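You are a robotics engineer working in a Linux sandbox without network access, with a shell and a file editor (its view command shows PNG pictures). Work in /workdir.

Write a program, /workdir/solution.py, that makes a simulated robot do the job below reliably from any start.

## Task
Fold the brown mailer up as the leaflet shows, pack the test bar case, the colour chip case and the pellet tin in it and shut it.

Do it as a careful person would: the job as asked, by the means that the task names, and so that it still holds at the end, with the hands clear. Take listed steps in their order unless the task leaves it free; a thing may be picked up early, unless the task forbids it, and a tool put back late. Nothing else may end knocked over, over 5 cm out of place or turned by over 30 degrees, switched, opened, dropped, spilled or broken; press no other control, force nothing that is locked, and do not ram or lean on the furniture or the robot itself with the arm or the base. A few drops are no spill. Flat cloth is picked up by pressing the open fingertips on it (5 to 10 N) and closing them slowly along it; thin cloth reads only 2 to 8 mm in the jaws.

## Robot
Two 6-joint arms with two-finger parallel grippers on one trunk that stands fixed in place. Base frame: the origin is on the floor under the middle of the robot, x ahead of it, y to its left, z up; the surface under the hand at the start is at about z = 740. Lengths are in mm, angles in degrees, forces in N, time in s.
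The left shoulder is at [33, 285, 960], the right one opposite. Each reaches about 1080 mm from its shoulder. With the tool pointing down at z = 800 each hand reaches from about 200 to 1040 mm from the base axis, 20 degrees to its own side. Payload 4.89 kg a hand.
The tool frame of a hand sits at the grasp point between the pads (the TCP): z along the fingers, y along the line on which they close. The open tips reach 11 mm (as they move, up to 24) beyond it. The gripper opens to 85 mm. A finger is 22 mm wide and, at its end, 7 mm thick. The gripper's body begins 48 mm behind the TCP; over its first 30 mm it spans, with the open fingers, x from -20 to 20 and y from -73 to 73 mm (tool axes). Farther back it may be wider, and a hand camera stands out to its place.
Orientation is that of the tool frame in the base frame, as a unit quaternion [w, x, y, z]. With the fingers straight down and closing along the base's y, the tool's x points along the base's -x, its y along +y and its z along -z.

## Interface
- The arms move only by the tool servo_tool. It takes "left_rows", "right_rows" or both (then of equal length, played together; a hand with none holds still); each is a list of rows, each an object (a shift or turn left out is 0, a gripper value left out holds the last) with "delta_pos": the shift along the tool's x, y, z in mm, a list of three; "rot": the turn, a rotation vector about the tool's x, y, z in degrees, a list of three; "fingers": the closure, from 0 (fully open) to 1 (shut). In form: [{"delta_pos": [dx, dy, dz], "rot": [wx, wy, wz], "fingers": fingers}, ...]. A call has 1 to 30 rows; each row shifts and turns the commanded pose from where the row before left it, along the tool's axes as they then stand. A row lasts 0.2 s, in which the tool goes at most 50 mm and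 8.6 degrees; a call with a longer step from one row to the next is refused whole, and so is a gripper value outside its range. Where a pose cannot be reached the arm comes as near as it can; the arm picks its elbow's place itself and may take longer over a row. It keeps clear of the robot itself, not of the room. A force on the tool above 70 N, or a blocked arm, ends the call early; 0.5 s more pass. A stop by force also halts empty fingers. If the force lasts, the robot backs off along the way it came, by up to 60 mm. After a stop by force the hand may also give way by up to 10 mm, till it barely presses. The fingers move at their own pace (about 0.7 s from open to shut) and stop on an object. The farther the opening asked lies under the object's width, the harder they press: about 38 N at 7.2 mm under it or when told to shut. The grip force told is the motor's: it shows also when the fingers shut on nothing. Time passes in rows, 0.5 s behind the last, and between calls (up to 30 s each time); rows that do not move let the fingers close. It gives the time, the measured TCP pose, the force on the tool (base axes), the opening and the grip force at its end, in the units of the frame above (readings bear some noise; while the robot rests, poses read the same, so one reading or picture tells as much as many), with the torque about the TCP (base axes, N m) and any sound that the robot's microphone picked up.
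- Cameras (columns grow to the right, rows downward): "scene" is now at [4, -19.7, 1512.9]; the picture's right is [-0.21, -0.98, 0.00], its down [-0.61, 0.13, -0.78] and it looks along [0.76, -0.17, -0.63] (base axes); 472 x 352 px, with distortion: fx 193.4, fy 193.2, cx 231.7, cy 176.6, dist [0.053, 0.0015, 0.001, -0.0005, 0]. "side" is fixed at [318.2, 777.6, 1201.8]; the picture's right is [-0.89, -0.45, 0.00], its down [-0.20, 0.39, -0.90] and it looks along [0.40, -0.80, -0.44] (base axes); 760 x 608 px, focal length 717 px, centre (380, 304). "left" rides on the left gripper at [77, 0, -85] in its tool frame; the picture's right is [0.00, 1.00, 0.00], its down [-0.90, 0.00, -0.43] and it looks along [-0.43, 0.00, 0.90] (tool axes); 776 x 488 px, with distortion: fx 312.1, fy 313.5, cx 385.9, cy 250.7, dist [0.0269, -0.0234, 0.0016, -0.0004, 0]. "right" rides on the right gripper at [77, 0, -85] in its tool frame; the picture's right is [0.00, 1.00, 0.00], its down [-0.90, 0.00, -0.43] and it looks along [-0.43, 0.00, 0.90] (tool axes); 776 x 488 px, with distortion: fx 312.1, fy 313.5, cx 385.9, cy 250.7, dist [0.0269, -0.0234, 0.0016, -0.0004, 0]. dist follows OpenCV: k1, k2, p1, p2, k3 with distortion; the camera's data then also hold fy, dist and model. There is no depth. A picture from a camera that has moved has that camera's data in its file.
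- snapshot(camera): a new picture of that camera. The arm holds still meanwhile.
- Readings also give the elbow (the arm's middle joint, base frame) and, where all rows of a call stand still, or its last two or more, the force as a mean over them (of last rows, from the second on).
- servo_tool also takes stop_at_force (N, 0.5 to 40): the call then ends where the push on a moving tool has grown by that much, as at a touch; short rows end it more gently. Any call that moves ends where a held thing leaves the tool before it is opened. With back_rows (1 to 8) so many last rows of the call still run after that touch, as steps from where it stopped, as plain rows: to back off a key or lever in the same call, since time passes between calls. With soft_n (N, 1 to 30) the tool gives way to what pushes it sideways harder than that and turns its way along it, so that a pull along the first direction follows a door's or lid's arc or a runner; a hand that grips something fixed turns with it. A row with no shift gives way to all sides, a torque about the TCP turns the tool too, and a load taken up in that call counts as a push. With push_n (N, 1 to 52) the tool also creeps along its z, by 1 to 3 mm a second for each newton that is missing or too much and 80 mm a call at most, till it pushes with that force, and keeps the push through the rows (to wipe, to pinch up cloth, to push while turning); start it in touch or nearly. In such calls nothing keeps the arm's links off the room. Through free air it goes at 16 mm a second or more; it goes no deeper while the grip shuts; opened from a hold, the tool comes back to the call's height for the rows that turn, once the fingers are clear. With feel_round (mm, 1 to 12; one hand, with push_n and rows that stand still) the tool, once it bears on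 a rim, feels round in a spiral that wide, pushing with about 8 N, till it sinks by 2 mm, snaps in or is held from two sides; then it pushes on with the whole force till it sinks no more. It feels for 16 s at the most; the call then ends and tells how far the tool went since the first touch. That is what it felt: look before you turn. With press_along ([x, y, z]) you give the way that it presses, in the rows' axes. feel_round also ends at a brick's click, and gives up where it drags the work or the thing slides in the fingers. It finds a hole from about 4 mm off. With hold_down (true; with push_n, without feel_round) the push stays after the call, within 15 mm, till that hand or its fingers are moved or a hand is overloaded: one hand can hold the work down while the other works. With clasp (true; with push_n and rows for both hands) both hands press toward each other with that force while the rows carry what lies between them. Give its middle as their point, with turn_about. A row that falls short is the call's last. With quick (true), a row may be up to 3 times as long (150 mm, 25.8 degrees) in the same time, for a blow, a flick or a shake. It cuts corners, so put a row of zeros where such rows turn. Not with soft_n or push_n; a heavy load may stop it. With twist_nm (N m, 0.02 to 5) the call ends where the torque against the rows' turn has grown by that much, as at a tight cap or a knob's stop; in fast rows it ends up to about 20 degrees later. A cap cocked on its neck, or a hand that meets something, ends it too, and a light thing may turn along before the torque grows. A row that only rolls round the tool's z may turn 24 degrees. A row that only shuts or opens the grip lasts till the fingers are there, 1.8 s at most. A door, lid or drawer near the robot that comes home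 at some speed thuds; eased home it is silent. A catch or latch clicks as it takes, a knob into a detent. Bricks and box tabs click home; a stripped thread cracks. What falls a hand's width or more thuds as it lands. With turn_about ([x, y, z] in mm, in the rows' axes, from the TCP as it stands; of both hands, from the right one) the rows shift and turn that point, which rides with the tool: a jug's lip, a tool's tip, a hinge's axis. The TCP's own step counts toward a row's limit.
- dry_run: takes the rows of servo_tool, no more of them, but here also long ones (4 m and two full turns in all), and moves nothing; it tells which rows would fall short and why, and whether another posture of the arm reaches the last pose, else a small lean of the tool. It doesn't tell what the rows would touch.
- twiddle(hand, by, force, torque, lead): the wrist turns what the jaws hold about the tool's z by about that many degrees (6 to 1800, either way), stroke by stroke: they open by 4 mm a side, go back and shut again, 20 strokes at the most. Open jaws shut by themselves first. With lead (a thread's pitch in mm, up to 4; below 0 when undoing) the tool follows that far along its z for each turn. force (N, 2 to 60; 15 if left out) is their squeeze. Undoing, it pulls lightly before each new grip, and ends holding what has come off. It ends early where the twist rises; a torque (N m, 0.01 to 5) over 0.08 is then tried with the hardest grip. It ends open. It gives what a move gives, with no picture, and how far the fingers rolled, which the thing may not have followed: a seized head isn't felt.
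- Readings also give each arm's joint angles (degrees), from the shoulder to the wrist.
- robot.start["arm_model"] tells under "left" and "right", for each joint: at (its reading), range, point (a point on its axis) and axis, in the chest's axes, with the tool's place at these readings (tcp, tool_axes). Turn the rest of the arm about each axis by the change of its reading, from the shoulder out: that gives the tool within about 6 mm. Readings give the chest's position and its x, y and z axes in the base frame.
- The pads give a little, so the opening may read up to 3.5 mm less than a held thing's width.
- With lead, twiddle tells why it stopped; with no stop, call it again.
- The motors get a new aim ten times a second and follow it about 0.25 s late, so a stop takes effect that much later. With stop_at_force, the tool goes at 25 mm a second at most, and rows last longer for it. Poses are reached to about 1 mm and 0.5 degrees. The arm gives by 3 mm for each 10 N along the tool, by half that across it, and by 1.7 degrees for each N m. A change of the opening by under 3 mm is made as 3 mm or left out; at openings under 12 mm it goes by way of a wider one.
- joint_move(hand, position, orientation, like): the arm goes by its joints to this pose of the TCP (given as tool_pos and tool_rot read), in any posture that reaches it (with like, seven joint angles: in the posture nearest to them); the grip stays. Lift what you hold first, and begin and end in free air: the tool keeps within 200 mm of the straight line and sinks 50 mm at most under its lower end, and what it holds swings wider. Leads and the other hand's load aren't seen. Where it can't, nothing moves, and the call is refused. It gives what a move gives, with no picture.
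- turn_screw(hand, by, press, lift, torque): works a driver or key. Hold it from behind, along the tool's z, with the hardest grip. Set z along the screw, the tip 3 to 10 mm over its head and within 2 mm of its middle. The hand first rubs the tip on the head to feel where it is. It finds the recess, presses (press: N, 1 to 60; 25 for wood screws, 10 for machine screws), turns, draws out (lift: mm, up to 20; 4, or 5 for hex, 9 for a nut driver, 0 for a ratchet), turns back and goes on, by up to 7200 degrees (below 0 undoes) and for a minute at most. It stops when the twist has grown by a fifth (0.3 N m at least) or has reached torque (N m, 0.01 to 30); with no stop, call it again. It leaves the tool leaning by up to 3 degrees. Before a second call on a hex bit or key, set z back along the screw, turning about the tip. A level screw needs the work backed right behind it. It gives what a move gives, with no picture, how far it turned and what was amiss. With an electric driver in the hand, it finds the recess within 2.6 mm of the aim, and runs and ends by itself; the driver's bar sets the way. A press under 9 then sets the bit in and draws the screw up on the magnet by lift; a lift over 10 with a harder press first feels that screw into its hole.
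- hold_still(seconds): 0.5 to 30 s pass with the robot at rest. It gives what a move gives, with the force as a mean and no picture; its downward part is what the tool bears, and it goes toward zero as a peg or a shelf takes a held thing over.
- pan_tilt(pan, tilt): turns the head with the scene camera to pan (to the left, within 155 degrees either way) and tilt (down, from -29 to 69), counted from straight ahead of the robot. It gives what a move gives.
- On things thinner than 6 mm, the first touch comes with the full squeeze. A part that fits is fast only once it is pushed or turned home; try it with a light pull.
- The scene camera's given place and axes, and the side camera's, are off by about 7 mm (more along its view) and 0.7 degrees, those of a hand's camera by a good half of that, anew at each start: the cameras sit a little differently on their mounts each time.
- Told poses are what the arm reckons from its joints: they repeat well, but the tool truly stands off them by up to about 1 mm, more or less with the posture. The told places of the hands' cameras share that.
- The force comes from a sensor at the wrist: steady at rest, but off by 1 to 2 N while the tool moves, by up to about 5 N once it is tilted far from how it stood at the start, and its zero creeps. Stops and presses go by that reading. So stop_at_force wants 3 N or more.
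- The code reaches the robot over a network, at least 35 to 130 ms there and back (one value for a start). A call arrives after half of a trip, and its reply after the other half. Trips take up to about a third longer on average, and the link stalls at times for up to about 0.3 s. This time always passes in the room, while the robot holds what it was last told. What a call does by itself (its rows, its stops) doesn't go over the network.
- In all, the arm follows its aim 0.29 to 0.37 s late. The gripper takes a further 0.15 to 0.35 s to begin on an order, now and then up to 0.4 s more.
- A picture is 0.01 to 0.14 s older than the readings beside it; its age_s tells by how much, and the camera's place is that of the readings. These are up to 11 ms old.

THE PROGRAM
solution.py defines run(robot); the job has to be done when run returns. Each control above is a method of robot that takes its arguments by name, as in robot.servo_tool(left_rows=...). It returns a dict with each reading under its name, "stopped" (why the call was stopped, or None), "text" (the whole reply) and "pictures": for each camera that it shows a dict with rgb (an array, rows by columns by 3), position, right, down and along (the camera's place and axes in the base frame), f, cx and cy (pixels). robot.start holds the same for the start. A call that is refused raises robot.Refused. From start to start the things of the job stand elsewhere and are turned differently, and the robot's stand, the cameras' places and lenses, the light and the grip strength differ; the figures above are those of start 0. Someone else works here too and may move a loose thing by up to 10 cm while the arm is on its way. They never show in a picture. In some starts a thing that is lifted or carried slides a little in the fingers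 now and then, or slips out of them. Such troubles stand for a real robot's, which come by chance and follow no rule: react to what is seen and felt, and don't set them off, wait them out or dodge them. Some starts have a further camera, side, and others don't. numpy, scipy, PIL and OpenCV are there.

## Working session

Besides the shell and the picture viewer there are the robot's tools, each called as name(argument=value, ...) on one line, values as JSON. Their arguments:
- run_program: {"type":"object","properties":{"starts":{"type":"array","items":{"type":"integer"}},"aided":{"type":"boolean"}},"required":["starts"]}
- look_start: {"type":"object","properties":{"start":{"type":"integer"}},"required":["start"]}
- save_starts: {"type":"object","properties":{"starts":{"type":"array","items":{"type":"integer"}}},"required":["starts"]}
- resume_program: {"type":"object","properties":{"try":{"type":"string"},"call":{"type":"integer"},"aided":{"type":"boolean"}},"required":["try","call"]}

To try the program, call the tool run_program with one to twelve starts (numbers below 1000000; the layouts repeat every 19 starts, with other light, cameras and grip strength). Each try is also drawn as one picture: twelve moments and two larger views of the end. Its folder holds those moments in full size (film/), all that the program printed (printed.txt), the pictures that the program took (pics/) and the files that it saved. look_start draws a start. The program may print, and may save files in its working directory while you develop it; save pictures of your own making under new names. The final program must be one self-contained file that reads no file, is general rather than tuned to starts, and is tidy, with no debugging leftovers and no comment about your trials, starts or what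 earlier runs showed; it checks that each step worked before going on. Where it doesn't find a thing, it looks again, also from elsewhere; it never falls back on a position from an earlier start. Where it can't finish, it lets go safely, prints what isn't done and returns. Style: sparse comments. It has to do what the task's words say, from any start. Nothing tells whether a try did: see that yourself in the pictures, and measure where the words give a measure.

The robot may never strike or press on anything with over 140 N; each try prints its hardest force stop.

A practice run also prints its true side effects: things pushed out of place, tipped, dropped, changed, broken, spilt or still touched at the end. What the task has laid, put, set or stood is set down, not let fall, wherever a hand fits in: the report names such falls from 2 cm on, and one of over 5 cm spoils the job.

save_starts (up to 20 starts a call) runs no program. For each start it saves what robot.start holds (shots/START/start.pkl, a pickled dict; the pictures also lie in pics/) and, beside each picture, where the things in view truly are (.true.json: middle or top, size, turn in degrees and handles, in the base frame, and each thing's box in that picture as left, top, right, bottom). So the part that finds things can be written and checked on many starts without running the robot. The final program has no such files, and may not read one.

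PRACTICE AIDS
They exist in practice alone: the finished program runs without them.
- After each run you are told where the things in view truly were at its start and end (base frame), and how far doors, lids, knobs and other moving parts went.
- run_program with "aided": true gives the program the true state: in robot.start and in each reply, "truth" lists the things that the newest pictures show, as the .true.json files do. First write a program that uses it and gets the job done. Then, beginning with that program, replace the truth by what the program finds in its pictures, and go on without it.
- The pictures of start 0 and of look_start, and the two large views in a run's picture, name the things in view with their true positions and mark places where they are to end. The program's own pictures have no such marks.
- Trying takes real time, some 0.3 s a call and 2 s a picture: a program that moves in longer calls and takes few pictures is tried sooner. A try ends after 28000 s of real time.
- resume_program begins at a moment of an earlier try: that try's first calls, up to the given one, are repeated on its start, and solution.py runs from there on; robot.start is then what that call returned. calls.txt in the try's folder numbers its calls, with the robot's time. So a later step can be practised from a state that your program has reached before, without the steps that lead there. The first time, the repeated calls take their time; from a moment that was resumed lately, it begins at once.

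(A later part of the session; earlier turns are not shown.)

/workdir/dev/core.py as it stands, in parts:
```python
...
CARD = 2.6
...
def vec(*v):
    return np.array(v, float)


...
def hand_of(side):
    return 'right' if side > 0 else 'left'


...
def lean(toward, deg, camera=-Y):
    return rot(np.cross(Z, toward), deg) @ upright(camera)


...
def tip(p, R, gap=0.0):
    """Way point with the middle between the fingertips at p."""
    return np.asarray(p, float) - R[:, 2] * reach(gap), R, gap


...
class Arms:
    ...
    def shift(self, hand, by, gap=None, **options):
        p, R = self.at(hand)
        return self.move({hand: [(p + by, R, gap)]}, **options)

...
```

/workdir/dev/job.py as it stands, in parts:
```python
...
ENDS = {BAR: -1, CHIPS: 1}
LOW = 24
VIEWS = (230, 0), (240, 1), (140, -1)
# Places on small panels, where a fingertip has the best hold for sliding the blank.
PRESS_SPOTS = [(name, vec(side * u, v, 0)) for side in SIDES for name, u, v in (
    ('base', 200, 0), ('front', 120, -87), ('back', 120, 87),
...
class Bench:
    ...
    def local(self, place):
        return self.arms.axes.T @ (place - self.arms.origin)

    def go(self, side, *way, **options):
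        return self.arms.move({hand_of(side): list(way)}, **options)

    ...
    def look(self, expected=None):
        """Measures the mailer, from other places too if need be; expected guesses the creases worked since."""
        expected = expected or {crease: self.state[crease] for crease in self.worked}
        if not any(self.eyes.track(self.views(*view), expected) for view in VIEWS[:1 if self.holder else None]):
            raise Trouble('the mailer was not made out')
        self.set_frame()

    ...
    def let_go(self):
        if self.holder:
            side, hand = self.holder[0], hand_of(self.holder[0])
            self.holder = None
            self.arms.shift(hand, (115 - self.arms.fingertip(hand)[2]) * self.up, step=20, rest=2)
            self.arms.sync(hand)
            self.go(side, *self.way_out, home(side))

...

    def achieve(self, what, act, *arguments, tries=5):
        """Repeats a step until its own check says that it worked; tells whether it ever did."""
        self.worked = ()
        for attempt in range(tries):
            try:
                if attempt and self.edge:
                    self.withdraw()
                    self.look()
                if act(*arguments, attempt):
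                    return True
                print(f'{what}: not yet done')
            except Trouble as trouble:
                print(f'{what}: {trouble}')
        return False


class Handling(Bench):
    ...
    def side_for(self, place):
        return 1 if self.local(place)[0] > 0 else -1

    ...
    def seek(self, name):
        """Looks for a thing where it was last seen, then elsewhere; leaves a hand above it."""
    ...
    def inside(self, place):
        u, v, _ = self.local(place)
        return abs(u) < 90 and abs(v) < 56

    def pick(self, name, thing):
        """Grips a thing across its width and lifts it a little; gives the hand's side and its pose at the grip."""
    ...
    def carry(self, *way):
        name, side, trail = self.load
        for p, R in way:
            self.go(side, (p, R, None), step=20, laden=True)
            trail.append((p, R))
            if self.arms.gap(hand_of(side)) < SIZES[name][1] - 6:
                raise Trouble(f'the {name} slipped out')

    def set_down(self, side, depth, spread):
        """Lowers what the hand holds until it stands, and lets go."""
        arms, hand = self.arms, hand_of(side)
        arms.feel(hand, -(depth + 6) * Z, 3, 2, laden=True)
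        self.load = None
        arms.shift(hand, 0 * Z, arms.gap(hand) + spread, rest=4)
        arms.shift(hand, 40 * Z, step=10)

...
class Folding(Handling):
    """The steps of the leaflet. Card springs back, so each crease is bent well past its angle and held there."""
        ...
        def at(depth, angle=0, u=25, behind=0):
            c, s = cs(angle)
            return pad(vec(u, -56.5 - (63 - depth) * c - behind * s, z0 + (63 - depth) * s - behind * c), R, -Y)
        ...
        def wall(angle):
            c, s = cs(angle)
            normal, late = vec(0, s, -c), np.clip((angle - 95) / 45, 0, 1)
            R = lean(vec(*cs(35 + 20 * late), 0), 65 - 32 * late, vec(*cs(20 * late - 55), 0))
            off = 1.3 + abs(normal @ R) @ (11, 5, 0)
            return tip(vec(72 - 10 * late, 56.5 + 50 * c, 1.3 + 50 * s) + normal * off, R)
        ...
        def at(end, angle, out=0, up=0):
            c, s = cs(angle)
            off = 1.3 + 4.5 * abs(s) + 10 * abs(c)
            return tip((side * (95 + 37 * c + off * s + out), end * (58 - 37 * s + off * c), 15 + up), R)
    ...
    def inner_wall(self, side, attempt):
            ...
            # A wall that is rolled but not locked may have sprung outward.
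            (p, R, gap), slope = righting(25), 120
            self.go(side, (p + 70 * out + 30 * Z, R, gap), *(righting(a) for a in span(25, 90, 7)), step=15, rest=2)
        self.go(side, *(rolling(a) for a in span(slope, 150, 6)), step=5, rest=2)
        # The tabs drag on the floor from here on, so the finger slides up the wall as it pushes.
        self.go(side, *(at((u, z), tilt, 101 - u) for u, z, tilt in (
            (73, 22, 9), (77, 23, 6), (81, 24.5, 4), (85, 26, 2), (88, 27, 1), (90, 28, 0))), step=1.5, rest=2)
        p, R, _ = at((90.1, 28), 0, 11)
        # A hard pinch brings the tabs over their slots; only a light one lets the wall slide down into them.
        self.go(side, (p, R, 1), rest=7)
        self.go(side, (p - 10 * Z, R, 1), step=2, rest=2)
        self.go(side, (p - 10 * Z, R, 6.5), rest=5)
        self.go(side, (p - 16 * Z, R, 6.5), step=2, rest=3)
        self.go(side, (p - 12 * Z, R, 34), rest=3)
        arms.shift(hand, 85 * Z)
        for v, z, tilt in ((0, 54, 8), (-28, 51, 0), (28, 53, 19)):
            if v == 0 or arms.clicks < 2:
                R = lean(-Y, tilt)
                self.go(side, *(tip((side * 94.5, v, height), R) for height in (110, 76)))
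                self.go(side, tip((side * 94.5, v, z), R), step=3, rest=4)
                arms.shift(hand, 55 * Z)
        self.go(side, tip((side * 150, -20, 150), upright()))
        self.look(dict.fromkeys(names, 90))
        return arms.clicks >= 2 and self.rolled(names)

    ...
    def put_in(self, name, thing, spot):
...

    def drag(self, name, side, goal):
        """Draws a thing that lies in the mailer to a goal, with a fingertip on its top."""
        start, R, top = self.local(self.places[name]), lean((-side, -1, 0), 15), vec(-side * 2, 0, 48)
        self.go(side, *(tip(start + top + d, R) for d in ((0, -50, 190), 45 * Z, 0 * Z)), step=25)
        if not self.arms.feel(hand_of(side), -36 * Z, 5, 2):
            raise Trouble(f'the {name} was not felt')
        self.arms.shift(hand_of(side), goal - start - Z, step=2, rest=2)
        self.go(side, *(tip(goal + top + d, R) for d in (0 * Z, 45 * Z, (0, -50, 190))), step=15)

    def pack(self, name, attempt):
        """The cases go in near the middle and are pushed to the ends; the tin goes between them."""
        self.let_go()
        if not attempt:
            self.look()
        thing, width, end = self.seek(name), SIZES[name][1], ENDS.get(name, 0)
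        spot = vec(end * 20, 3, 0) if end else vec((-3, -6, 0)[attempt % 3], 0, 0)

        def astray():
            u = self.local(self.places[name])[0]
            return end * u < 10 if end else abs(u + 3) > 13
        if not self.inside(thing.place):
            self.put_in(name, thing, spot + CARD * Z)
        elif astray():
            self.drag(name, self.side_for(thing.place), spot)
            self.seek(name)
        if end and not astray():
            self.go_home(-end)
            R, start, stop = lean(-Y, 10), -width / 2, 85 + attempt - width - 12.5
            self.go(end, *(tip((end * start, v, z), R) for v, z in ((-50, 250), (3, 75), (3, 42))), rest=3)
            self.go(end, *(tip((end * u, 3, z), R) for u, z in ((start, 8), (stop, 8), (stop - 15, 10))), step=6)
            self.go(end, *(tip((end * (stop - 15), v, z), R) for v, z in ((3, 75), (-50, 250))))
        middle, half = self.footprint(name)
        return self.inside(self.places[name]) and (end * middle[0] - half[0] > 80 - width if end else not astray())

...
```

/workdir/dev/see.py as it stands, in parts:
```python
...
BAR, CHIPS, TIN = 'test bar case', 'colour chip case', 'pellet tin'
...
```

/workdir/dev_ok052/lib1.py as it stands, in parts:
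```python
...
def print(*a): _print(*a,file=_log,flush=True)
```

resume_program(try="048_start65", call=257, aided=true)

```text
start 65: the program ran to its end; ended at 713 s after 25 calls; force stops 0; side effects: parcel is still touched; picture: runs/059_start65/film.png
truly, at the start (base frame, mm): brown mailer middle [689.0, -80.0, 741.0], turned -53.0 degrees; test bar case middle [776.0, 378.0, 749.0], turned 14.0 degrees; brown mailer inside top [692.0, -77.0, 743.0], turned -53.0 degrees; colour chip case middle [688.0, 234.0, 748.0], turned 148.0 degrees; pellet tin middle [729.0, -347.0, 749.0], turned -116.0 degrees; brown mailer front wall middle [619.0, -132.0, 741.0], turned to 0.0 degrees (shut 90.0, open 0.0); brown mailer left inner wall middle [569.0, 80.0, 741.0], turned to 0.0 degrees (shut 90.0, open 0.0); brown mailer left front ear middle [547.0, -36.0, 741.0], turned to -0.0 degrees (shut 90.0, open 0.0); brown mailer left wall top middle [590.0, 52.0, 741.0], turned to 0.0 degrees (shut 90.0, open 0.0); brown mailer right front ear middle [691.0, -227.0, 741.0], turned to -0.0 degrees (shut 90.0, open 0.0); brown mailer left back ear middle [686.0, 68.0, 741.0], turned to 0.0 degrees (shut 90.0, open 0.0); brown mailer left outer wall middle [611.0, 24.0, 741.0], turned to -0.0 degrees (shut 90.0, open 0.0); brown mailer left lid wing middle [762.0, 114.0, 741.0], turned to 0.0 degrees (shut 90.0, open 0.0); brown mailer right outer wall middle [767.0, -183.0, 741.0], turned to -0.0 degrees (shut 90.0, open 0.0); brown mailer right wall top middle [788.0, -211.0, 741.0], turned to 0.0 degrees (shut 90.0, open 0.0); brown mailer back wall middle [759.0, -27.0, 741.0], turned to -0.0 degrees (shut 90.0, open 0.0)
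truly, at the end (base frame, mm): brown mailer middle [637.0, 0.0, 741.0], turned -90.0 degrees; test bar case middle [776.0, 378.0, 749.0], turned 14.0 degrees; brown mailer inside top [641.0, 0.0, 743.0], turned -90.0 degrees; colour chip case middle [617.0, 380.0, 748.0], turned 148.0 degrees; pellet tin middle [697.0, -401.0, 749.0], turned -116.0 degrees; brown mailer right inner wall middle [637.0, -92.0, 774.0], turned to 90.2 degrees (shut 90.0, open 0.0); brown mailer right outer wall middle [637.0, -99.0, 773.0], turned to 89.6 degrees (shut 90.0, open 0.0); brown mailer right front ear middle [605.0, -95.0, 772.0], turned to 89.5 degrees (shut 90.0, open 0.0); brown mailer front wall middle [580.0, 0.0, 773.0], turned to 89.3 degrees (shut 90.0, open 0.0); brown mailer right back ear middle [669.0, -95.0, 772.0], turned to 89.5 degrees (shut 90.0, open 0.0); brown mailer right wall top middle [637.0, -95.0, 805.0], turned to 89.1 degrees (shut 90.0, open 0.0); brown mailer back wall middle [693.0, 0.0, 773.0], turned to 89.3 degrees (shut 90.0, open 0.0); brown mailer lid middle [695.0, 0.0, 859.0], turned to -0.1 degrees (shut 90.0, open 0.0); brown mailer left inner wall middle [636.0, 91.0, 773.0], turned to 86.1 degrees (shut 90.0, open 0.0); brown mailer right lid wing middle [695.0, -110.0, 860.0], turned to 0.1 degrees (shut 90.0, open 0.0); brown mailer left front ear middle [604.0, 95.0, 772.0], turned to 89.5 degrees (shut 90.0, open 0.0)
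truly, parts that move: brown mailer front wall turns from 90 (shut) to 0 (open) degrees: 0 at the start, 0 to 155 on the way, 89.3 at the end; brown mailer left inner wall turns from 90 (shut) to 0 (open) degrees: 0 at the start, 0 to 110.7 on the way, 86.1 at the end; brown mailer left front ear turns from 90 (shut) to 0 (open) degrees: -0 at the start, -58.7 to 151.6 on the way, 89.5 at the end; brown mailer left wall top turns from 90 (shut) to 0 (open) degrees: 0 at the start, -1.5 to 99.2 on the way, 93.3 at the end; brown mailer right front ear turns from 90 (shut) to 0 (open) degrees: -0 at the start, -58.7 to 150.6 on the way, 89.5 at the end; brown mailer left back ear turns from 90 (shut) to 0 (open) degrees: 0 at the start, -46.9 to 150.8 on the way, 89.5 at the end; brown mailer left outer wall turns from 90 (shut) to 0 (open) degrees: -0 at the start, -0 to 90.4 on the way, 89.6 at the end; brown mailer left lid wing turns from 90 (shut) to 0 (open) degrees: 0 at the start, 0 to 0 on the way, 0 at the end
```

```bash
cd /workdir && grep -E '^T|RESULT|SOUND|STOP' runs/059*/log.txt | cut -c1-170
```

```text
T g11 n6 [89.9, 69.6, 106.0] sum 175.6 tab [86.94, 3.11] tip [-95.3 -13.6  25.5] F [-3.2  1.5 -7.3] o 12.4 7.0 
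T g1 n1 [90.3, 69.4, 110.7] sum 180.1 tab [91.94, 2.89] tip [-96.6 -13.8  25.8] F [-6.1  1.3 -6.7] o 9.5 37.8 
T g1 n1 [90.3, 69.6, 110.4] sum 180.0 tab [91.82, 2.87] tip [-96.5 -13.7  25.7] F [-7.6 -4.9 15.3] o 9.5 37.9 
T g6 n1 [90.0, 70.2, 109.8] sum 180.0 tab [91.81, 2.84] tip [-96.7 -13.5  25.7] F [-0.3 -1.5  0.8] o 9.2 9.4 
  SOUND 274 click, click
T g6 n1 [90.4, 80.2, 100.1] sum 180.3 tab [91.83, 1.63] tip [-96.6 -12.3  18.8] F [-7.2 -2.6 14.5] o 9.5 10.7 click, click
T g34 n1 [89.6, 80.2, 99.1] sum 179.3 tab [90.72, 1.73] tip [-94.1 -13.6  17.7] F [ 0.  -0.  -0.2] o 34.0 0.0 
T g0 n2 [89.6, 80.2, 99.1] sum 179.3 tab [90.72, 1.73] tip [-93.4  -0.2  76.5] F [ 0.7 -0.2  0.4] o 0.0 30.9 
T g0 n1 [89.6, 93.4, 87.0] sum 180.4 tab [91.85, 0.14] tip [-90.8   0.7  64.5] F [ 4.8 -1.3 20.8] o 0.0 30.5 
RESULT True 2
```

```bash
cd /workdir && python3 - <<'E'
s=open('dev/job.py').read()
a=s.index("        # A hard pinch brings the tabs")
b=s.index("        arms.shift(hand, 85 * Z)")
new="""        # A hard pinch brings the tabs over their slots; only a light one lets the wall slide down into them.
        for gaps in ((1, 7), (13, 7), (13, 1, 7)):
            for gap in gaps:
                self.go(side, (p, R, gap), rest=6)
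            self.go(side, (p - 12 * Z, R, 7), step=2, rest=3)
            if arms.clicks >= 2:
                break
        self.go(side, (p - 8 * Z, R, 34), rest=3)
"""
s=s[:a]+new+s[b:]
open('dev/job.py','w').write(s)
E
./B from=053_start110:'lock the right' with=w_lock with=w_exp2
```

```text
lock the right inner wall call 272
```

resume_program(try="053_start110", call=272, aided=true)

```text
start 110: the program ran to its end; ended at 699 s after 19 calls; force stops 0; side effects: parcel is still touched; picture: runs/060_start110/film.png
truly, at the start (base frame, mm): brown mailer middle [829.0, -73.0, 741.0], turned 50.0 degrees; test bar case middle [802.0, 292.0, 749.0], turned -46.0 degrees; brown mailer inside top [826.0, -70.0, 743.0], turned 50.0 degrees; colour chip case middle [599.0, 282.0, 748.0], turned 46.0 degrees; pellet tin middle [780.0, -471.0, 749.0], turned -166.0 degrees; brown mailer left lid wing middle [625.0, -44.0, 741.0], turned to 0.0 degrees (shut 90.0, open 0.0); brown mailer left back ear middle [686.0, -108.0, 741.0], turned to 0.0 degrees (shut 90.0, open 0.0); brown mailer left inner wall middle [701.0, -224.0, 741.0], turned to 0.0 degrees (shut 90.0, open 0.0); brown mailer left wall top middle [723.0, -198.0, 741.0], turned to 0.0 degrees (shut 90.0, open 0.0); brown mailer tuck flap middle [633.0, 94.0, 741.0], turned to -0.0 degrees (shut 90.0, open 0.0); brown mailer left outer wall middle [745.0, -172.0, 741.0], turned to -0.0 degrees (shut 90.0, open 0.0); brown mailer right lid wing middle [767.0, 125.0, 741.0], turned to 0.0 degrees (shut 90.0, open 0.0); brown mailer lid middle [696.0, 40.0, 741.0], turned to -0.0 degrees (shut 90.0, open 0.0); brown mailer back wall middle [762.0, -16.0, 741.0], turned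 to -0.0 degrees (shut 90.0, open 0.0); brown mailer left front ear middle [818.0, -220.0, 741.0], turned to -0.0 degrees (shut 90.0, open 0.0); brown mailer right back ear middle [841.0, 75.0, 741.0], turned to 0.0 degrees (shut 90.0, open 0.0)
truly, at the end (base frame, mm): brown mailer middle [637.0, -3.0, 741.0], turned -91.0 degrees; test bar case middle [798.0, 378.0, 749.0], turned -45.0 degrees; brown mailer inside top [641.0, -3.0, 743.0], turned -91.0 degrees; colour chip case middle [596.0, 378.0, 748.0], turned 46.0 degrees; pellet tin middle [780.0, -471.0, 749.0], turned -166.0 degrees; brown mailer front wall middle [580.0, -3.0, 773.0], turned to 88.1 degrees (shut 90.0, open 0.0); brown mailer left front ear middle [605.0, 94.0, 772.0], turned to 86.1 degrees (shut 90.0, open 0.0); brown mailer left back ear middle [670.0, 92.0, 772.0], turned to 87.9 degrees (shut 90.0, open 0.0); brown mailer back wall middle [695.0, -4.0, 773.0], turned to 88.0 degrees (shut 90.0, open 0.0); brown mailer left outer wall middle [638.0, 118.0, 764.0], turned to 44.2 degrees (shut 90.0, open 0.0); brown mailer left wall top middle [638.0, 143.0, 788.0], turned to 1.2 degrees (shut 90.0, open 0.0); brown mailer lid middle [698.0, -4.0, 859.0], turned to -0.1 degrees (shut 90.0, open 0.0); brown mailer right inner wall middle [636.0, -95.0, 773.0], turned to 87.8 degrees (shut 90.0, open 0.0); brown mailer right front ear middle [604.0, -98.0, 772.0], turned to 89.5 degrees (shut 90.0, open 0.0); brown mailer right outer wall middle [636.0, -102.0, 773.0], turned to 89.5 degrees (shut 90.0, open 0.0); brown mailer right wall top middle [636.0, -98.0, 804.0], turned to 91.6 degrees (shut 90.0, open 0.0)
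truly, parts that move: brown mailer left lid wing turns from 90 (shut) to 0 (open) degrees: 0 at the start, 0 to 0 on the way, 0 at the end; brown mailer left back ear turns from 90 (shut) to 0 (open) degrees: 0 at the start, 0 to 87.9 on the way, 87.9 at the end; brown mailer left inner wall turns from 90 (shut) to 0 (open) degrees: 0 at the start, 0 to 19.1 on the way, 19.1 at the end; brown mailer left wall top turns from 90 (shut) to 0 (open) degrees: 0 at the start, 0 to 1.3 on the way, 1.2 at the end; brown mailer tuck flap turns from 90 (shut) to 0 (open) degrees: -0 at the start, -0 to -0 on the way, -0 at the end; brown mailer left outer wall turns from 90 (shut) to 0 (open) degrees: -0 at the start, -0 to 44.2 on the way, 44.2 at the end; brown mailer right lid wing turns from 90 (shut) to 0 (open) degrees: 0 at the start, 0 to 0.1 on the way, 0.1 at the end; brown mailer lid turns from 90 (shut) to 0 (open) degrees: -0 at the start, -0.1 to -0 on the way, -0.1 at the end
```

```bash
cd /workdir && grep -E '^T|RESULT|SOUND|STOP' runs/060*/log.txt | cut -c1-170; cat runs/052_start105/printed.txt | cut -c1-200; grep -n '' runs/052_start105/calls.txt | tail -150 | cut -c1-110 | head -120
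```

```text
T g11 n6 [89.8, 69.6, 107.8] sum 177.4 tab [88.94, 3.0] tip [ 95.8 -13.   26.7] F [-2.4 -0.8 -4.2] o 11.2 3.0 
T g1 n1 [90.0, 70.2, 109.8] sum 180.0 tab [91.81, 2.84] tip [ 96.4 -13.2  26.9] F [-1.8  2.2 -2.1] o 9.2 27.9 
T g7 n1 [90.0, 70.2, 109.8] sum 180.0 tab [91.81, 2.84] tip [ 96.4 -13.2  27. ] F [-1.7  2.6 -1.8] o 9.2 27.3 
T g7 n1 [90.0, 70.9, 109.2] sum 180.1 tab [91.89, 2.76] tip [ 96.5 -13.2  26.9] F [ 2.1 -4.2 25. ] o 9.2 27.4 
T g13 n1 [89.8, 71.9, 107.1] sum 179.0 tab [90.63, 2.68] tip [ 96.4 -14.2  27.1] F [-0.2 -0.3  0.1] o 13.3 0.0 
T g7 n1 [89.9, 72.4, 107.7] sum 180.1 tab [91.84, 2.6] tip [ 96.4 -13.8  26.8] F [-0.1 -0.2  0. ] o 9.6 9.7 
  SOUND 283 click, click
T g7 n1 [90.1, 80.4, 99.9] sum 180.3 tab [91.83, 1.64] tip [ 96.5 -13.   23.5] F [ 2.2 -3.  18.1] o 9.6 14.7 click, click
T g34 n1 [89.6, 79.9, 99.3] sum 179.2 tab [90.62, 1.77] tip [ 96.3 -13.8  20.3] F [-0.1 -0.3 -0.1] o 33.5 0.1 
T g0 n2 [89.6, 79.9, 99.3] sum 179.2 tab [90.62, 1.77] tip [95.1 -0.1 74.8] F [-0.4 -0.7 -0.1] o 0.0 35.5 
T g0 n1 [90.1, 92.7, 87.7] sum 180.4 tab [91.86, 0.17] tip [93.9  0.7 66.3] F [-0.6 -3.6 27.7] o 0.0 34.3 
RESULT True 2
pack the test bar case: stopped in row 12 (left hand): the held thing left the tool; the commanded pose is now the measured one
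pack the test bar case: stopped in row 4 (left hand): the held thing left the tool; the commanded pose is now the measured one
pack the pellet tin: stopped in row 7 (right hand): the held thing left the tool; the commanded pose is now the measured one
pack the pellet tin: a finger met something beside the pellet tin
pack the pellet tin: a finger met something beside the pellet tin
pack the pellet tin: a finger met something beside the pellet tin
pack the pellet tin: a finger met something beside the pellet tin
Not done: pack the pellet tin; draw the test bar case in; draw the colour chip case in; bend the left wing; bend the tuck; bend the right wing; shut the lid
274:274 701.2 s servo_tool
275:275 703.6 s servo_tool
276:276 703.8 s snapshot
277:277 706.0 s servo_tool
278:278 706.1 s snapshot
279:279 709.2 s servo_tool
280:280 709.4 s snapshot
281:281 710.6 s servo_tool
282:282 712.8 s servo_tool
283:283 714.8 s servo_tool
284:284 716.0 s servo_tool
285:285 717.4 s servo_tool
286:286 719.3 s servo_tool
287:287 720.5 s hold_still
288:288 723.1 s servo_tool
289:289 724.9 s servo_tool
290:290 726.5 s servo_tool
291:291 727.7 s servo_tool
292:292 729.9 s servo_tool
293:293 730.0 s snapshot
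294:294 730.2 s snapshot
295:295 733.1 s servo_tool
296:296 735.3 s servo_tool
297:297 735.4 s snapshot
298:298 739.1 s servo_tool
299:299 739.2 s snapshot
300:300 740.5 s servo_tool
301:301 742.7 s servo_tool
302:302 744.7 s servo_tool
303:303 745.9 s servo_tool
304:304 747.9 s servo_tool
305:305 749.5 s servo_tool
306:306 752.3 s servo_tool
307:307 756.1 s servo_tool
308:308 758.1 s servo_tool
309:309 760.3 s servo_tool
310:310 761.9 s servo_tool
311:311 764.1 s servo_tool
312:312 765.3 s servo_tool
313:313 768.3 s servo_tool
314:314 772.7 s servo_tool
315:315 774.9 s servo_tool
316:316 776.7 s servo_tool
317:317 776.8 s snapshot
318:318 779.1 s servo_tool
319:319 779.3 s snapshot
320:320 779.4 s snapshot
321:321 782.5 s servo_tool
322:322 784.7 s servo_tool
323:323 784.9 s snapshot
324:324 789.4 s servo_tool
325:325 789.5 s snapshot
326:326 790.8 s servo_tool
327:327 793.0 s servo_tool
328:328 795.0 s servo_tool
329:329 796.2 s servo_tool
330:330 799.2 s servo_tool
331:331 800.8 s servo_tool
332:332 804.0 s servo_tool
333:333 807.8 s servo_tool
334:334 809.9 s servo_tool
335:335 812.1 s servo_tool
336:336 813.7 s servo_tool
337:337 815.7 s servo_tool
338:338 818.3 s servo_tool
339:339 822.5 s servo_tool
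340:340 826.8 s servo_tool
341:341 829.0 s servo_tool
342:342 830.8 s servo_tool
343:343 830.9 s snapshot
344:344 833.2 s servo_tool
345:345 833.3 s snapshot
346:346 833.5 s snapshot
347:347 836.3 s servo_tool
348:348 838.7 s servo_tool
349:349 838.8 s snapshot
350:350 843.0 s servo_tool
351:351 843.2 s snapshot
352:352 845.0 s servo_tool
353:353 847.2 s servo_tool
354:354 849.2 s servo_tool
355:355 850.4 s servo_tool
356:356 853.6 s servo_tool
357:357 855.2 s servo_tool
358:358 857.2 s servo_tool
359:359 858.3 s hold_still
360:360 859.5 s servo_tool
361:361 862.1 s servo_tool
362:362 863.9 s servo_tool
363:363 866.1 s servo_tool
364:364 868.4 s servo_tool
365:365 868.5 s snapshot
366:366 868.6 s snapshot
367:367 871.5 s servo_tool
368:368 874.0 s servo_tool
369:369 874.1 s snapshot
370:370 879.3 s servo_tool
371:371 879.4 s snapshot
372:372 882.3 s servo_tool
373:373 882.4 s snapshot
374:374 886.3 s servo_tool
375:375 886.4 s snapshot
376:376 888.2 s servo_tool
377:377 890.2 s servo_tool
378:378 892.4 s servo_tool
379:379 895.0 s servo_tool
380:380 897.6 s servo_tool
381:381 899.4 s servo_tool
382:382 901.6 s servo_tool
383:383 901.7 s snapshot
384:384 901.9 s snapshot
385:385 904.9 s servo_tool
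386:386 907.1 s servo_tool
387:387 907.2 s snapshot
388:388 911.2 s servo_tool
389:389 911.4 s snapshot
390:390 913.2 s servo_tool
391:391 915.3 s servo_tool
392:392 916.5 s servo_tool
393:393 919.1 s servo_tool
```

```bash
cd /workdir && python3 - <<'E'
s=open('dev/job.py').read()
old=s[s.index("    def drag(self, name, side, goal):"):s.index("        self.go(side, *(tip(start + top + d, R) for d in ((0, -50, 190), 45 * Z, 0 * Z)), step=25)")]
new='''    def drag(self, name, side, goal):
        """Draws a thing to a goal with a fingertip on its top, the hand leaning away from the nearest wall."""
        start, top = self.local(self.places[name]), vec(-side * 2, 0, 48)
        R = lean((-side, -1, 0), 15) if self.inside(self.places[name]) else lean((side, -1, 0), 30)
'''
s=s.replace(old,new)
old="""        if not self.inside(thing.place):
            self.put_in(name, thing, spot + CARD * Z)
        elif astray():
            self.drag(name, self.side_for(thing.place), spot)
            self.seek(name)
"""
new="""        side, (u, v, _) = self.side_for(thing.place), self.local(thing.place)
        if not self.inside(thing.place):
            if abs(u) < (180 if v < 0 else 205) and abs(v) < 140:
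                # So near the mailer there is no room for the open hand.
                self.drag(name, side, vec(side * 225, v, 0))
                thing = self.seek(name)
            self.put_in(name, thing, spot + CARD * Z)
        elif astray():
            self.drag(name, side, spot)
            self.seek(name)
"""
assert old in s
s=s.replace(old,new)
old="""    def achieve(self, what, act, *arguments, tries=5):
        \"\"\"Repeats a step until its own check says that it worked; tells whether it ever did.\"\"\"
        self.worked = ()
        for attempt in range(tries):
"""
new="""    def achieve(self, what, act, *arguments):
        \"\"\"Repeats a step until its own check says that it worked; tells whether it ever did.\"\"\"
        self.worked = ()
        for attempt in ATTEMPTS:
"""
assert old in s
s=s.replace(old,new)
s=s.replace("LOW = 24\n","LOW = 24\n# A step goes at it a little harder or differently with the number of its attempt.\nATTEMPTS = 0, 1, 2, 3, 4, 2, 3, 4\n")
open('dev/job.py','w').write(s)
E
cat > dev/w_near.py <<'E'
_pack=Folding.pack
NEAR={BAR:(140,25),CHIPS:(140,55),TIN:(129,-20)}
def pack(s,name,attempt):
    if name in NEAR:
        u,v=NEAR.pop(name); s.let_go(); s.look(); thing=s.seek(name)
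        side,p,R=s.pick(name,thing); sh=vec(side*225,v,0)-s.local(thing.place)*(1,1,0)
        s.carry((p+sh+LOW*Z,R)); s.set_down(side,LOW,16); s.arms.shift(hand_of(side),150*Z); s.places[name]=thing.place+s.arms.axes@sh
        s.seek(name); s.drag(name,side,vec(side*u,v,0)); print('FORCED NEAR')
    return _pack(s,name,attempt)
Folding.pack=pack
E
./B from=053_start110:'pack the test' until='bend the left wing' with=w_near; grep -E 'STEP|see' runs/053_start110/log.txt | tail -32 | cut -c1-150
```

```text
STEP find the mailer call 0 t=0
STEP make room beside the pellet tin call 19 t=40
  see 22 pell (array([429.,  80.]), np.True_) (array([0. , 0.8]), False, 749.0, 0)
STEP make room beside the test bar case call 22 t=44
  see 24 test (array([-334.5,  102.8]), np.True_) (array([0.8, 1.3]), 1.0, 749.0, 0)
  see 26 test (array([-333.3,  103. ]), np.True_) (array([1. , 0.2]), 0.1, 749.0, 0)
  see 37 test (array([-421. ,   98.4]), np.True_) (array([0.4, 1.9]), 0.0, 749.0, 0)
STEP make room beside the colour chip case call 37 t=72
  see 39 colo (array([-324.8,  -99.9]), np.True_) (array([1.1, 1.6]), -1.0, 748.0, 0)
  see 41 colo (array([-325.1, -100. ]), np.True_) (array([1., 2.]), -1.0, 748.0, 0)
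  see 52 colo (array([-420.6, -103. ]), np.True_) (array([1. , 1.5]), -1.0, 748.0, 0)
STEP lay the mailer straight call 52 t=98
STEP raise the front wall call 112 t=204
STEP draw the mailer nearer call 134 t=270
STEP lift the lid off the table call 157 t=309
STEP raise the back wall call 182 t=376
STEP lean the lid back from the floor call 201 t=443
STEP fold the right ears in call 201 t=443
STEP fold the left ears in call 218 t=501
STEP raise the left wall call 235 t=560
STEP raise the right wall call 250 t=597
STEP lock the right inner wall call 272 t=655
STEP lean the lid back from the right wall call 287 t=691
STEP lock the left inner wall call 287 t=691Traceback (most recent call last):
  File "/workdir/./B", line 11, in <module>
    r,w,*as_=v.split(':'); S=pickle.load(open(f'/workdir/runs/{r}/saved.pkl','rb')); w=[x for x in S if w in x][0]
                                                                                       ~~~~~~~~~~~~~~~~~~~~~~~~^^^
IndexError: list index out of range
```

```bash
cd /workdir && ./B from=048_start66:'pack the test' until='bend the left wing' with=w_straight with=w_near
```

```text
pack the test bar case call 259
```

resume_program(try="048_start66", call=259, aided=true)

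```text
start 66: the program ran to its end; ended at 1041 s after 182 calls; force stops 0; side effects: none; picture: runs/061_start66/film.png
truly, at the start (base frame, mm): brown mailer middle [630.0, -66.0, 741.0], turned -125.0 degrees; test bar case middle [583.0, 387.0, 749.0], turned 15.0 degrees; brown mailer inside top [634.0, -68.0, 743.0], turned -125.0 degrees; colour chip case middle [690.0, 243.0, 748.0], turned -114.0 degrees; pellet tin middle [568.0, -335.0, 749.0], turned -108.0 degrees; brown mailer right inner wall middle [517.0, -230.0, 741.0], turned to 0.0 degrees (shut 90.0, open 0.0); brown mailer right wall top middle [537.0, -202.0, 741.0], turned to 0.0 degrees (shut 90.0, open 0.0); brown mailer right outer wall middle [557.0, -173.0, 741.0], turned to -0.0 degrees (shut 90.0, open 0.0); brown mailer right back ear middle [634.0, -214.0, 741.0], turned to 0.0 degrees (shut 90.0, open 0.0); brown mailer left front ear middle [627.0, 82.0, 741.0], turned to -0.0 degrees (shut 90.0, open 0.0); brown mailer right front ear middle [491.0, -116.0, 741.0], turned to -0.0 degrees (shut 90.0, open 0.0); brown mailer right lid wing middle [712.0, -256.0, 741.0], turned to 0.0 degrees (shut 90.0, open 0.0); brown mailer left inner wall middle [743.0, 98.0, 741.0], turned to 0.0 degrees (shut 90.0, open 0.0); brown mailer left wall top middle [724.0, 70.0, 741.0], turned to 0.0 degrees (shut 90.0, open 0.0); brown mailer left outer wall middle [704.0, 41.0, 741.0], turned to -0.0 degrees (shut 90.0, open 0.0); brown mailer back wall middle [703.0, -116.0, 741.0], turned to -0.0 degrees (shut 90.0, open 0.0)
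truly, at the end (base frame, mm): brown mailer middle [572.0, -2.0, 741.0], turned -94.0 degrees; test bar case middle [579.0, 49.0, 752.0], turned -4.0 degrees; brown mailer inside top [576.0, -2.0, 743.0], turned -94.0 degrees; colour chip case middle [570.0, -51.0, 751.0], turned 179.0 degrees; pellet tin middle [572.0, 0.0, 752.0], turned -153.0 degrees; brown mailer tuck flap middle [631.0, -6.0, 942.0], turned to 0.4 degrees (shut 90.0, open 0.0); brown mailer right lid wing middle [622.0, -116.0, 860.0], turned to 0.1 degrees (shut 90.0, open 0.0); brown mailer lid middle [630.0, -6.0, 859.0], turned to -0.4 degrees (shut 90.0, open 0.0); brown mailer right wall top middle [565.0, -97.0, 804.0], turned to 91.9 degrees (shut 90.0, open 0.0); brown mailer left lid wing middle [637.0, 104.0, 860.0], turned to 1.3 degrees (shut 90.0, open 0.0); brown mailer right back ear middle [597.0, -99.0, 772.0], turned to 89.5 degrees (shut 90.0, open 0.0); brown mailer back wall middle [629.0, -6.0, 773.0], turned to 89.5 degrees (shut 90.0, open 0.0); brown mailer right inner wall middle [566.0, -93.0, 773.0], turned to 87.5 degrees (shut 90.0, open 0.0); brown mailer right outer wall middle [565.0, -101.0, 773.0], turned to 89.6 degrees (shut 90.0, open 0.0); brown mailer left wall top middle [579.0, 93.0, 804.0], turned to 93.7 degrees (shut 90.0, open 0.0); brown mailer right front ear middle [534.0, -95.0, 772.0], turned to 89.5 degrees (shut 90.0, open 0.0)
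truly, parts that move: brown mailer right inner wall turns from 90 (shut) to 0 (open) degrees: 0 at the start, 0 to 109.9 on the way, 87.5 at the end; brown mailer right wall top turns from 90 (shut) to 0 (open) degrees: 0 at the start, -0.2 to 93.3 on the way, 91.9 at the end; brown mailer right outer wall turns from 90 (shut) to 0 (open) degrees: -0 at the start, -0 to 90.4 on the way, 89.6 at the end; brown mailer right back ear turns from 90 (shut) to 0 (open) degrees: 0 at the start, -45 to 147 on the way, 89.5 at the end; brown mailer left front ear turns from 90 (shut) to 0 (open) degrees: -0 at the start, -61.8 to 154.3 on the way, 89.5 at the end; brown mailer right front ear turns from 90 (shut) to 0 (open) degrees: -0 at the start, -61.8 to 151.6 on the way, 89.5 at the end; brown mailer right lid wing turns from 90 (shut) to 0 (open) degrees: 0 at the start, 0 to 3.7 on the way, 0.1 at the end; brown mailer left inner wall turns from 90 (shut) to 0 (open) degrees: 0 at the start, 0 to 100.5 on the way, 85.7 at the end
```

```bash
cd /workdir && grep -vE '^   c' runs/061*/log.txt | cut -c1-170
```

```text
STEP pack the test bar case call 259 t=648
  look #264 q=0.73 at=[571.3   2.6 -93.2] err=[-0.7 -1.4 -0.2] LBE=85/90 LI=90/86 RBE=85/90
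  see 267 test (array([-383.2,  -10.1]), np.True_) (array([-0.6, -1.2]), -0.6, 749.0, 0)
  see 269 test (array([-383.8,   -9.4]), np.True_) (array([ 0.2, -0.7]), -0.4, 749.0, 0)
  see 280 test (array([-225.,   25.]), np.True_) (array([-1.3, -1.1]), 0.0, 749.0, 0)
FORCED NEAR
  look #288 q=0.72 at=[571.5   2.3 -93.1] err=[-0.5 -1.7 -0.1] LBE=84/90 RBE=85/90
  see 291 test (array([-222.2,   25.5]), np.True_) (array([-1.1, -1.2]), -0.3, 749.0, 0)
  see 293 test (array([-222.5,   26.1]), np.True_) (array([-0.5, -0.9]), -0.2, 749.0, 0)
  see 311 test (array([-61.6,   3.5]), np.True_) (array([-0.7, -0.4]), -0.3, 752.0, 0)
STEP pack the colour chip case call 311 t=751
  look #314 q=0.73 at=[571.4   2.4 -93.1] err=[-0.6 -1.6 -0.1] LBE=83/90 LI=90/86 RBE=85/90
  see 317 colo (array([-365.5,  168.7]), np.True_) (array([-1.4, -0.9]), -0.2, 748.0, 0)
  see 319 colo (array([-366.2,  169.2]), np.True_) (array([-0.8, -0.1]), 0.0, 748.0, 0)
  see 330 colo (array([-226. ,   56.2]), np.True_) (array([-1.2, -1.1]), -0.6, 748.0, 0)
FORCED NEAR
  look #338 q=0.72 at=[572.1  -0.1 -94.5] err=[-0.9 -1.1 -0.5] LBE=84/90 LI=90/86
  see 341 colo (array([-211.1,   48.9]), np.True_) (array([-0.6, -1.5]), 0.4, 748.0, 0)
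  see 343 colo (array([-211.9,   49.6]), np.True_) (array([ 0.2, -0.7]), 0.0, 748.0, 0)
  see 361 colo (array([58.8,  6.7]), np.True_) (array([ 0.2, -1.2]), -0.6, 751.0, 0)
STEP pack the pellet tin call 361 t=860
  look #364 q=0.73 at=[569.9  -4.  -93.9] err=[-0.1 -2.   0.1] LBE=84/90
  see 367 pell (array([394.2,  54.5]), np.True_) (array([ 0.6, -1. ]), False, 749.0, 0)
  see 369 pell (array([393.6,  55. ]), np.True_) (array([ 1.2, -0.4]), False, 749.0, 0)
  see 380 pell (array([226. , -20.8]), np.True_) (array([-0.2, -1. ]), False, 749.0, 0)
FORCED NEAR
  look #388 q=0.70 at=[569.9  -4.  -93.8] err=[-0.1 -2.   0.2] LBE=84/90 LI=90/86
  see 391 pell (array([220.5, -20.6]), np.True_) (array([-0.3, -0.6]), False, 749.0, 0)
  see 393 pell (array([219.8, -19.2]), np.True_) (array([ 1.2, -0. ]), False, 749.0, 0)
  see 408 pell (array([-1.2,  0.1]), np.True_) (array([-0.9, -1.8]), False, 752.0, 0)
STEP draw the test bar case in call 408 t=958
  see 410 test (array([-62.7,   4.5]), np.True_) (array([-1.4, -0.7]), 0.3, 752.0, 0)
  look #416 q=0.84 at=[569.6  -4.3 -94.2] err=[-1.4 -2.3 -0.2] RBE=86/90
  see 424 test (array([-52.1,   3.3]), np.True_) (array([-1.4, -2.6]), 0.4, 752.0, 0)
STEP draw the colour chip case in call 424 t=999
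  see 427 colo (array([55.3,  9.1]), np.True_) (array([ 0.7, -1.1]), 1.0, 751.0, 0)
  look #433 q=0.82 at=[570.4  -1.6 -93.5] err=[-1.6  0.4  0.5] LBE=83/90 LI=90/86
  see 441 colo (array([49.9,  2.8]), np.True_) (array([ 0.2, -0.5]), 1.0, 751.0, 0)
STEP bend the left wing call 441 t=1041
END t=1041 real=568
```

```bash
cd /workdir && sed -n '/see 280/,/FORCED/p;/see 330/,/FORCED/p;/see 380/,/FORCED/p' runs/061*/log.txt | cut -c1-150
```

```text
  see 280 test (array([-225.,   25.]), np.True_) (array([-1.3, -1.1]), 0.0, 749.0, 0)
   c 281 servo t=688 l:[-231.3   16.1   68.8] F=[-2.  -0.6 -0.6] o=0.0 
   c 282 servo t=692 l:[-231.7   16.    44.2] F=[-2.  -0.9  0.2] o=0.0 touch
   c 283 servo t=698 l:[-173.4   17.3   43.8] F=[-2.  -0.8 -0.4] o=0.0 
   c 284 servo t=702 l:[-148.8   17.4   43.7] F=[-1.9 -1.4 -0.4] o=0.0 
   c 285 servo t=706 l:[-148.3  -32.4  259.5] F=[-1.6 -1.2 -0.9] o=0.0 
FORCED NEAR
  see 330 colo (array([-226. ,   56.2]), np.True_) (array([-1.2, -1.1]), -0.6, 748.0, 0)
   c 331 servo t=788 l:[-232.3   47.    68.3] F=[-1.9 -1.  -0.2] o=0.0 
   c 332 servo t=792 l:[-232.6   47.    43.1] F=[-1.9 -0.3  0.5] o=0.0 touch
   c 333 servo t=798 l:[-171.1   44.5   42.4] F=[-1.8 -1.2 -0.8] o=0.0 
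   c 334 servo t=802 l:[-145.3   44.4   42.8] F=[-2.2 -0.7 -0.6] o=0.0 
   c 335 servo t=806 l:[-144.6   -5.   259.5] F=[-1.7 -0.7 -0.8] o=0.0 
FORCED NEAR
  see 380 pell (array([226. , -20.8]), np.True_) (array([-0.2, -1. ]), False, 749.0, 0)
   c 381 servo t=897 r:[232.2 -30.   68.6] F=[ 0.8  0.8 -1. ] o=0.0 
   c 382 servo t=900 r:[232.6 -29.7  44.1] F=[ 0.9  0.9 -0.7] o=0.0 touch
   c 383 servo t=907 r:[174.7 -28.8  43.4] F=[ 1.1  0.5 -1.1] o=0.0 
   c 384 servo t=912 r:[137.6 -28.5  43. ] F=[ 0.9  0.8 -1. ] o=0.0 
   c 385 servo t=916 r:[137.5 -77.9 259.4] F=[ 0.9  0.7 -1.3] o=0.0 
FORCED NEAR
```

```bash
cd /workdir && python3 - <<'E'
s=open('dev/job.py').read()
old="""        self.arms.shift(hand_of(side), goal - start - Z, step=2, rest=2)
"""
new="""        p = self.arms.at(hand_of(side))[0] - 1.2 * Z
        self.go(side, (p, R, 0), (p + goal - start, R, 0), step=2, rest=2)
"""
assert old in s
s=s.replace(old,new)
open('dev/job.py','w').write(s)
E
./B from=048_start66:'pack the test' until='bend the left wing' with=w_straight with=w_near
```

```text
pack the test bar case call 259
```

resume_program(try="048_start66", call=259, aided=true)

```text
start 66: the program ran to its end; ended at 1133 s after 215 calls; force stops 0; side effects: none; picture: runs/062_start66/film.png
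truly, at the start (base frame, mm): brown mailer middle [630.0, -66.0, 741.0], turned -125.0 degrees; test bar case middle [583.0, 387.0, 749.0], turned 15.0 degrees; brown mailer inside top [634.0, -68.0, 743.0], turned -125.0 degrees; colour chip case middle [690.0, 243.0, 748.0], turned -114.0 degrees; pellet tin middle [568.0, -335.0, 749.0], turned -108.0 degrees; brown mailer right inner wall middle [517.0, -230.0, 741.0], turned to 0.0 degrees (shut 90.0, open 0.0); brown mailer right wall top middle [537.0, -202.0, 741.0], turned to 0.0 degrees (shut 90.0, open 0.0); brown mailer right outer wall middle [557.0, -173.0, 741.0], turned to -0.0 degrees (shut 90.0, open 0.0); brown mailer right back ear middle [634.0, -214.0, 741.0], turned to 0.0 degrees (shut 90.0, open 0.0); brown mailer left front ear middle [627.0, 82.0, 741.0], turned to -0.0 degrees (shut 90.0, open 0.0); brown mailer right front ear middle [491.0, -116.0, 741.0], turned to -0.0 degrees (shut 90.0, open 0.0); brown mailer right lid wing middle [712.0, -256.0, 741.0], turned to 0.0 degrees (shut 90.0, open 0.0); brown mailer left inner wall middle [743.0, 98.0, 741.0], turned to 0.0 degrees (shut 90.0, open 0.0); brown mailer left wall top middle [724.0, 70.0, 741.0], turned to 0.0 degrees (shut 90.0, open 0.0); brown mailer left outer wall middle [704.0, 41.0, 741.0], turned to -0.0 degrees (shut 90.0, open 0.0); brown mailer back wall middle [703.0, -116.0, 741.0], turned to -0.0 degrees (shut 90.0, open 0.0)
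truly, at the end (base frame, mm): brown mailer middle [575.0, 1.0, 741.0], turned -95.0 degrees; test bar case middle [583.0, 52.0, 752.0], turned -3.0 degrees; brown mailer inside top [579.0, 0.0, 743.0], turned -95.0 degrees; colour chip case middle [574.0, -50.0, 751.0], turned 174.0 degrees; pellet tin middle [574.0, 4.0, 752.0], turned -152.0 degrees; brown mailer tuck flap middle [633.0, -4.0, 942.0], turned to 0.4 degrees (shut 90.0, open 0.0); brown mailer right lid wing middle [623.0, -114.0, 860.0], turned to 0.1 degrees (shut 90.0, open 0.0); brown mailer lid middle [632.0, -4.0, 859.0], turned to -0.1 degrees (shut 90.0, open 0.0); brown mailer right wall top middle [567.0, -94.0, 804.0], turned to 91.7 degrees (shut 90.0, open 0.0); brown mailer left lid wing middle [642.0, 106.0, 860.0], turned to -0.4 degrees (shut 90.0, open 0.0); brown mailer right back ear middle [598.0, -97.0, 772.0], turned to 89.5 degrees (shut 90.0, open 0.0); brown mailer right inner wall middle [567.0, -90.0, 773.0], turned to 87.6 degrees (shut 90.0, open 0.0); brown mailer right outer wall middle [567.0, -97.0, 773.0], turned to 89.6 degrees (shut 90.0, open 0.0); brown mailer back wall middle [631.0, -4.0, 773.0], turned to 89.5 degrees (shut 90.0, open 0.0); brown mailer left wall top middle [583.0, 96.0, 804.0], turned to 93.7 degrees (shut 90.0, open 0.0); brown mailer right front ear middle [535.0, -91.0, 772.0], turned to 89.5 degrees (shut 90.0, open 0.0)
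truly, parts that move: brown mailer right inner wall turns from 90 (shut) to 0 (open) degrees: 0 at the start, 0 to 87.6 on the way, 87.6 at the end; brown mailer right wall top turns from 90 (shut) to 0 (open) degrees: 0 at the start, 0 to 92 on the way, 91.7 at the end; brown mailer right outer wall turns from 90 (shut) to 0 (open) degrees: -0 at the start, -0 to 90.4 on the way, 89.6 at the end; brown mailer right back ear turns from 90 (shut) to 0 (open) degrees: 0 at the start, 0 to 90 on the way, 89.5 at the end; brown mailer left front ear turns from 90 (shut) to 0 (open) degrees: -0 at the start, -0 to 90 on the way, 89.5 at the end; brown mailer right front ear turns from 90 (shut) to 0 (open) degrees: -0 at the start, -0 to 90 on the way, 89.5 at the end; brown mailer right lid wing turns from 90 (shut) to 0 (open) degrees: 0 at the start, 0 to 0.1 on the way, 0.1 at the end; brown mailer left inner wall turns from 90 (shut) to 0 (open) degrees: 0 at the start, 0 to 85.6 on the way, 85.6 at the end
```

```bash
cd /workdir && grep -vE '^   c' runs/062*/log.txt | cut -c1-170; grep -B4 FORCED runs/062*/log.txt | cut -c1-150
```

```text
STEP pack the test bar case call 259 t=648
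  look #264 q=0.70 at=[570.8   2.3 -93.1] err=[-1.2 -1.7 -0.1] LT=90/94 LI=90/86 RBE=85/90
  see 267 test (array([-383.6,   -9.3]), np.True_) (array([-0.6, -1.2]), -0.6, 749.0, 0)
  see 269 test (array([-384. ,   -8.4]), np.True_) (array([ 0.4, -0.8]), -0.4, 749.0, 0)
  see 280 test (array([-225.7,   27. ]), np.True_) (array([-0.9, -0.8]), -0.6, 749.0, 0)
FORCED NEAR
  look #288 q=0.69 at=[571.7   2.9 -93. ] err=[-0.3 -1.1 -0. ] LI=90/86 RBE=84/90
  see 291 test (array([-137.3,   22.6]), np.True_) (array([-1.4, -2.2]), -0.3, 749.0, 0)
  see 293 test (array([-137.3,   22.6]), np.True_) (array([-1.4, -2.1]), -0.5, 749.0, 0)
  see 300 test (array([-227.4,   21. ]), np.True_) (array([-1.2, -1.1]), 0.3, 749.0, 0)
  see 302 test (array([-226.9,   21.2]), np.True_) (array([-1.1, -1.7]), -0.3, 749.0, 0)
  see 304 test (array([-227.4,   22. ]), np.True_) (array([-0.3, -1.2]), -0.1, 749.0, 0)
  see 322 test (array([-60.3,   4.9]), np.True_) (array([-1.1, -0.1]), 0.2, 752.0, 0)
STEP pack the colour chip case call 322 t=784
  look #325 q=0.73 at=[571.4   2.3 -93.1] err=[-0.6 -1.7 -0.1] RBE=85/90
  see 328 colo (array([-365.4,  168.8]), np.True_) (array([-1.5, -0.9]), -0.2, 748.0, 0)
  see 330 colo (array([-366.3,  169.3]), np.True_) (array([-1.,  0.]), -0.2, 748.0, 0)
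  see 341 colo (array([-226.1,   55.6]), np.True_) (array([-0.9, -0.9]), -0.4, 748.0, 0)
FORCED NEAR
  look #349 q=0.71 at=[573.1  -0.2 -94.8] err=[ 0.1 -1.2  0.2] LI=90/86 RBE=84/90
  see 352 colo (array([-143.9,   50.4]), np.True_) (array([-1.5, -2. ]), 0.0, 748.0, 0)
  see 354 colo (array([-145.1,   50.5]), np.True_) (array([-1.3, -0.9]), -1.9, 748.0, 0)
  see 361 colo (array([-226.6,   49.7]), np.True_) (array([-1.2, -0.6]), -0.2, 748.0, 0)
  see 363 colo (array([-226. ,   49.7]), np.True_) (array([-1.3, -1.1]), -0.2, 748.0, 0)
  see 365 colo (array([-227.2,   50.1]), np.True_) (array([-0.8, -0. ]), -0.4, 748.0, 0)
  see 383 colo (array([59.2,  3.6]), np.True_) (array([-0.2, -1.4]), -1.1, 751.0, 0)
STEP pack the pellet tin call 383 t=916
  look #386 q=0.71 at=[572.7  -0.5 -94.9] err=[-0.3 -1.5  0.1] LI=90/86 RBE=84/90
  see 389 pell (array([396.8,  59.3]), np.True_) (array([ 0.6, -1. ]), False, 749.0, 0)
  see 391 pell (array([397.1,  59.9]), np.True_) (array([ 1.2, -1.3]), False, 749.0, 0)
  see 402 pell (array([225.9, -19.9]), np.True_) (array([0.4, 0.1]), False, 749.0, 0)
FORCED NEAR
  look #410 q=0.68 at=[572.6  -0.8 -94.9] err=[-0.4 -1.8  0.1] LI=90/86 RBE=85/90
  see 413 pell (array([131.6, -19. ]), np.True_) (array([-0.6, -0.3]), False, 749.0, 0)
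  see 415 pell (array([132.5, -18.9]), np.True_) (array([-0.6, -1.2]), False, 749.0, 0)
  see 422 pell (array([223. , -20.2]), np.True_) (array([-0.6, -1.2]), False, 749.0, 0)
  see 424 pell (array([222.1, -20.3]), np.True_) (array([-0.6, -0.3]), False, 749.0, 0)
  see 426 pell (array([222.2, -18.7]), np.True_) (array([ 0.9, -0.6]), False, 749.0, 0)
  see 441 pell (array([-3.7, -1.9]), np.True_) (array([-0.9, -0.9]), False, 752.0, 0)
STEP draw the test bar case in call 441 t=1049
  see 443 test (array([-61.2,   5.9]), np.True_) (array([-1.2, -1.3]), 0.3, 752.0, 0)
  look #449 q=0.84 at=[572.7  -1.  -95.1] err=[-0.3 -2.  -0.1] RBE=85/90
  see 457 test (array([-51.8,   3.9]), np.True_) (array([-0.9, -2.8]), 3.0, 752.0, 0)
STEP draw the colour chip case in call 457 t=1090
  see 460 colo (array([57. ,  5.5]), np.True_) (array([ 0.1, -0.3]), 0.3, 751.0, 0)
  look #466 q=0.80 at=[574.3   1.  -94.7] err=[ 0.3 -0.   0.3] LBE=83/90 LI=90/86
  see 474 colo (array([50.5,  4.7]), np.True_) (array([0.8, 0.2]), 0.3, 751.0, 0)
STEP bend the left wing call 474 t=1132
END t=1132 real=636
   c 282 servo t=693 l:[-232.3   18.3   44. ] F=[-1.8 -0.8  0.5] o=0.0 touch
   c 283 servo t=700 l:[-173.8   16.4   44.3] F=[-3.1 -1.3  2.2] o=0.0 
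   c 284 servo t=704 l:[-144.9   15.2   44. ] F=[-3.1 -1.   3. ] o=0.0 
   c 285 servo t=708 l:[-143.9  -36.2  258.3] F=[-1.9 -1.  -0.8] o=0.0 
FORCED NEAR
--
   c 343 servo t=824 l:[-233.5   46.7   43.2] F=[-2.3 -0.8  0. ] o=0.0 touch
   c 344 servo t=830 l:[-177.    47.7   43. ] F=[-2.9 -1.   2.3] o=0.0 
   c 345 servo t=835 l:[-148.2   47.6   43.2] F=[-3.6 -1.1  2.2] o=0.0 
   c 346 servo t=838 l:[-146.5   -2.1  258.1] F=[-2.2 -0.9 -1. ] o=0.0 
FORCED NEAR
--
   c 404 servo t=957 r:[232.4 -29.3  44.2] F=[ 0.8  0.8 -0.8] o=0.0 touch
   c 405 servo t=964 r:[176.6 -27.6  44.2] F=[2.3 0.5 2. ] o=0.0 
   c 406 servo t=969 r:[138.1 -27.6  44.1] F=[3.  0.5 4.7] o=0.0 
   c 407 servo t=973 r:[137.1 -76.7 258.1] F=[ 0.9  0.8 -1.6] o=0.0 
FORCED NEAR
```

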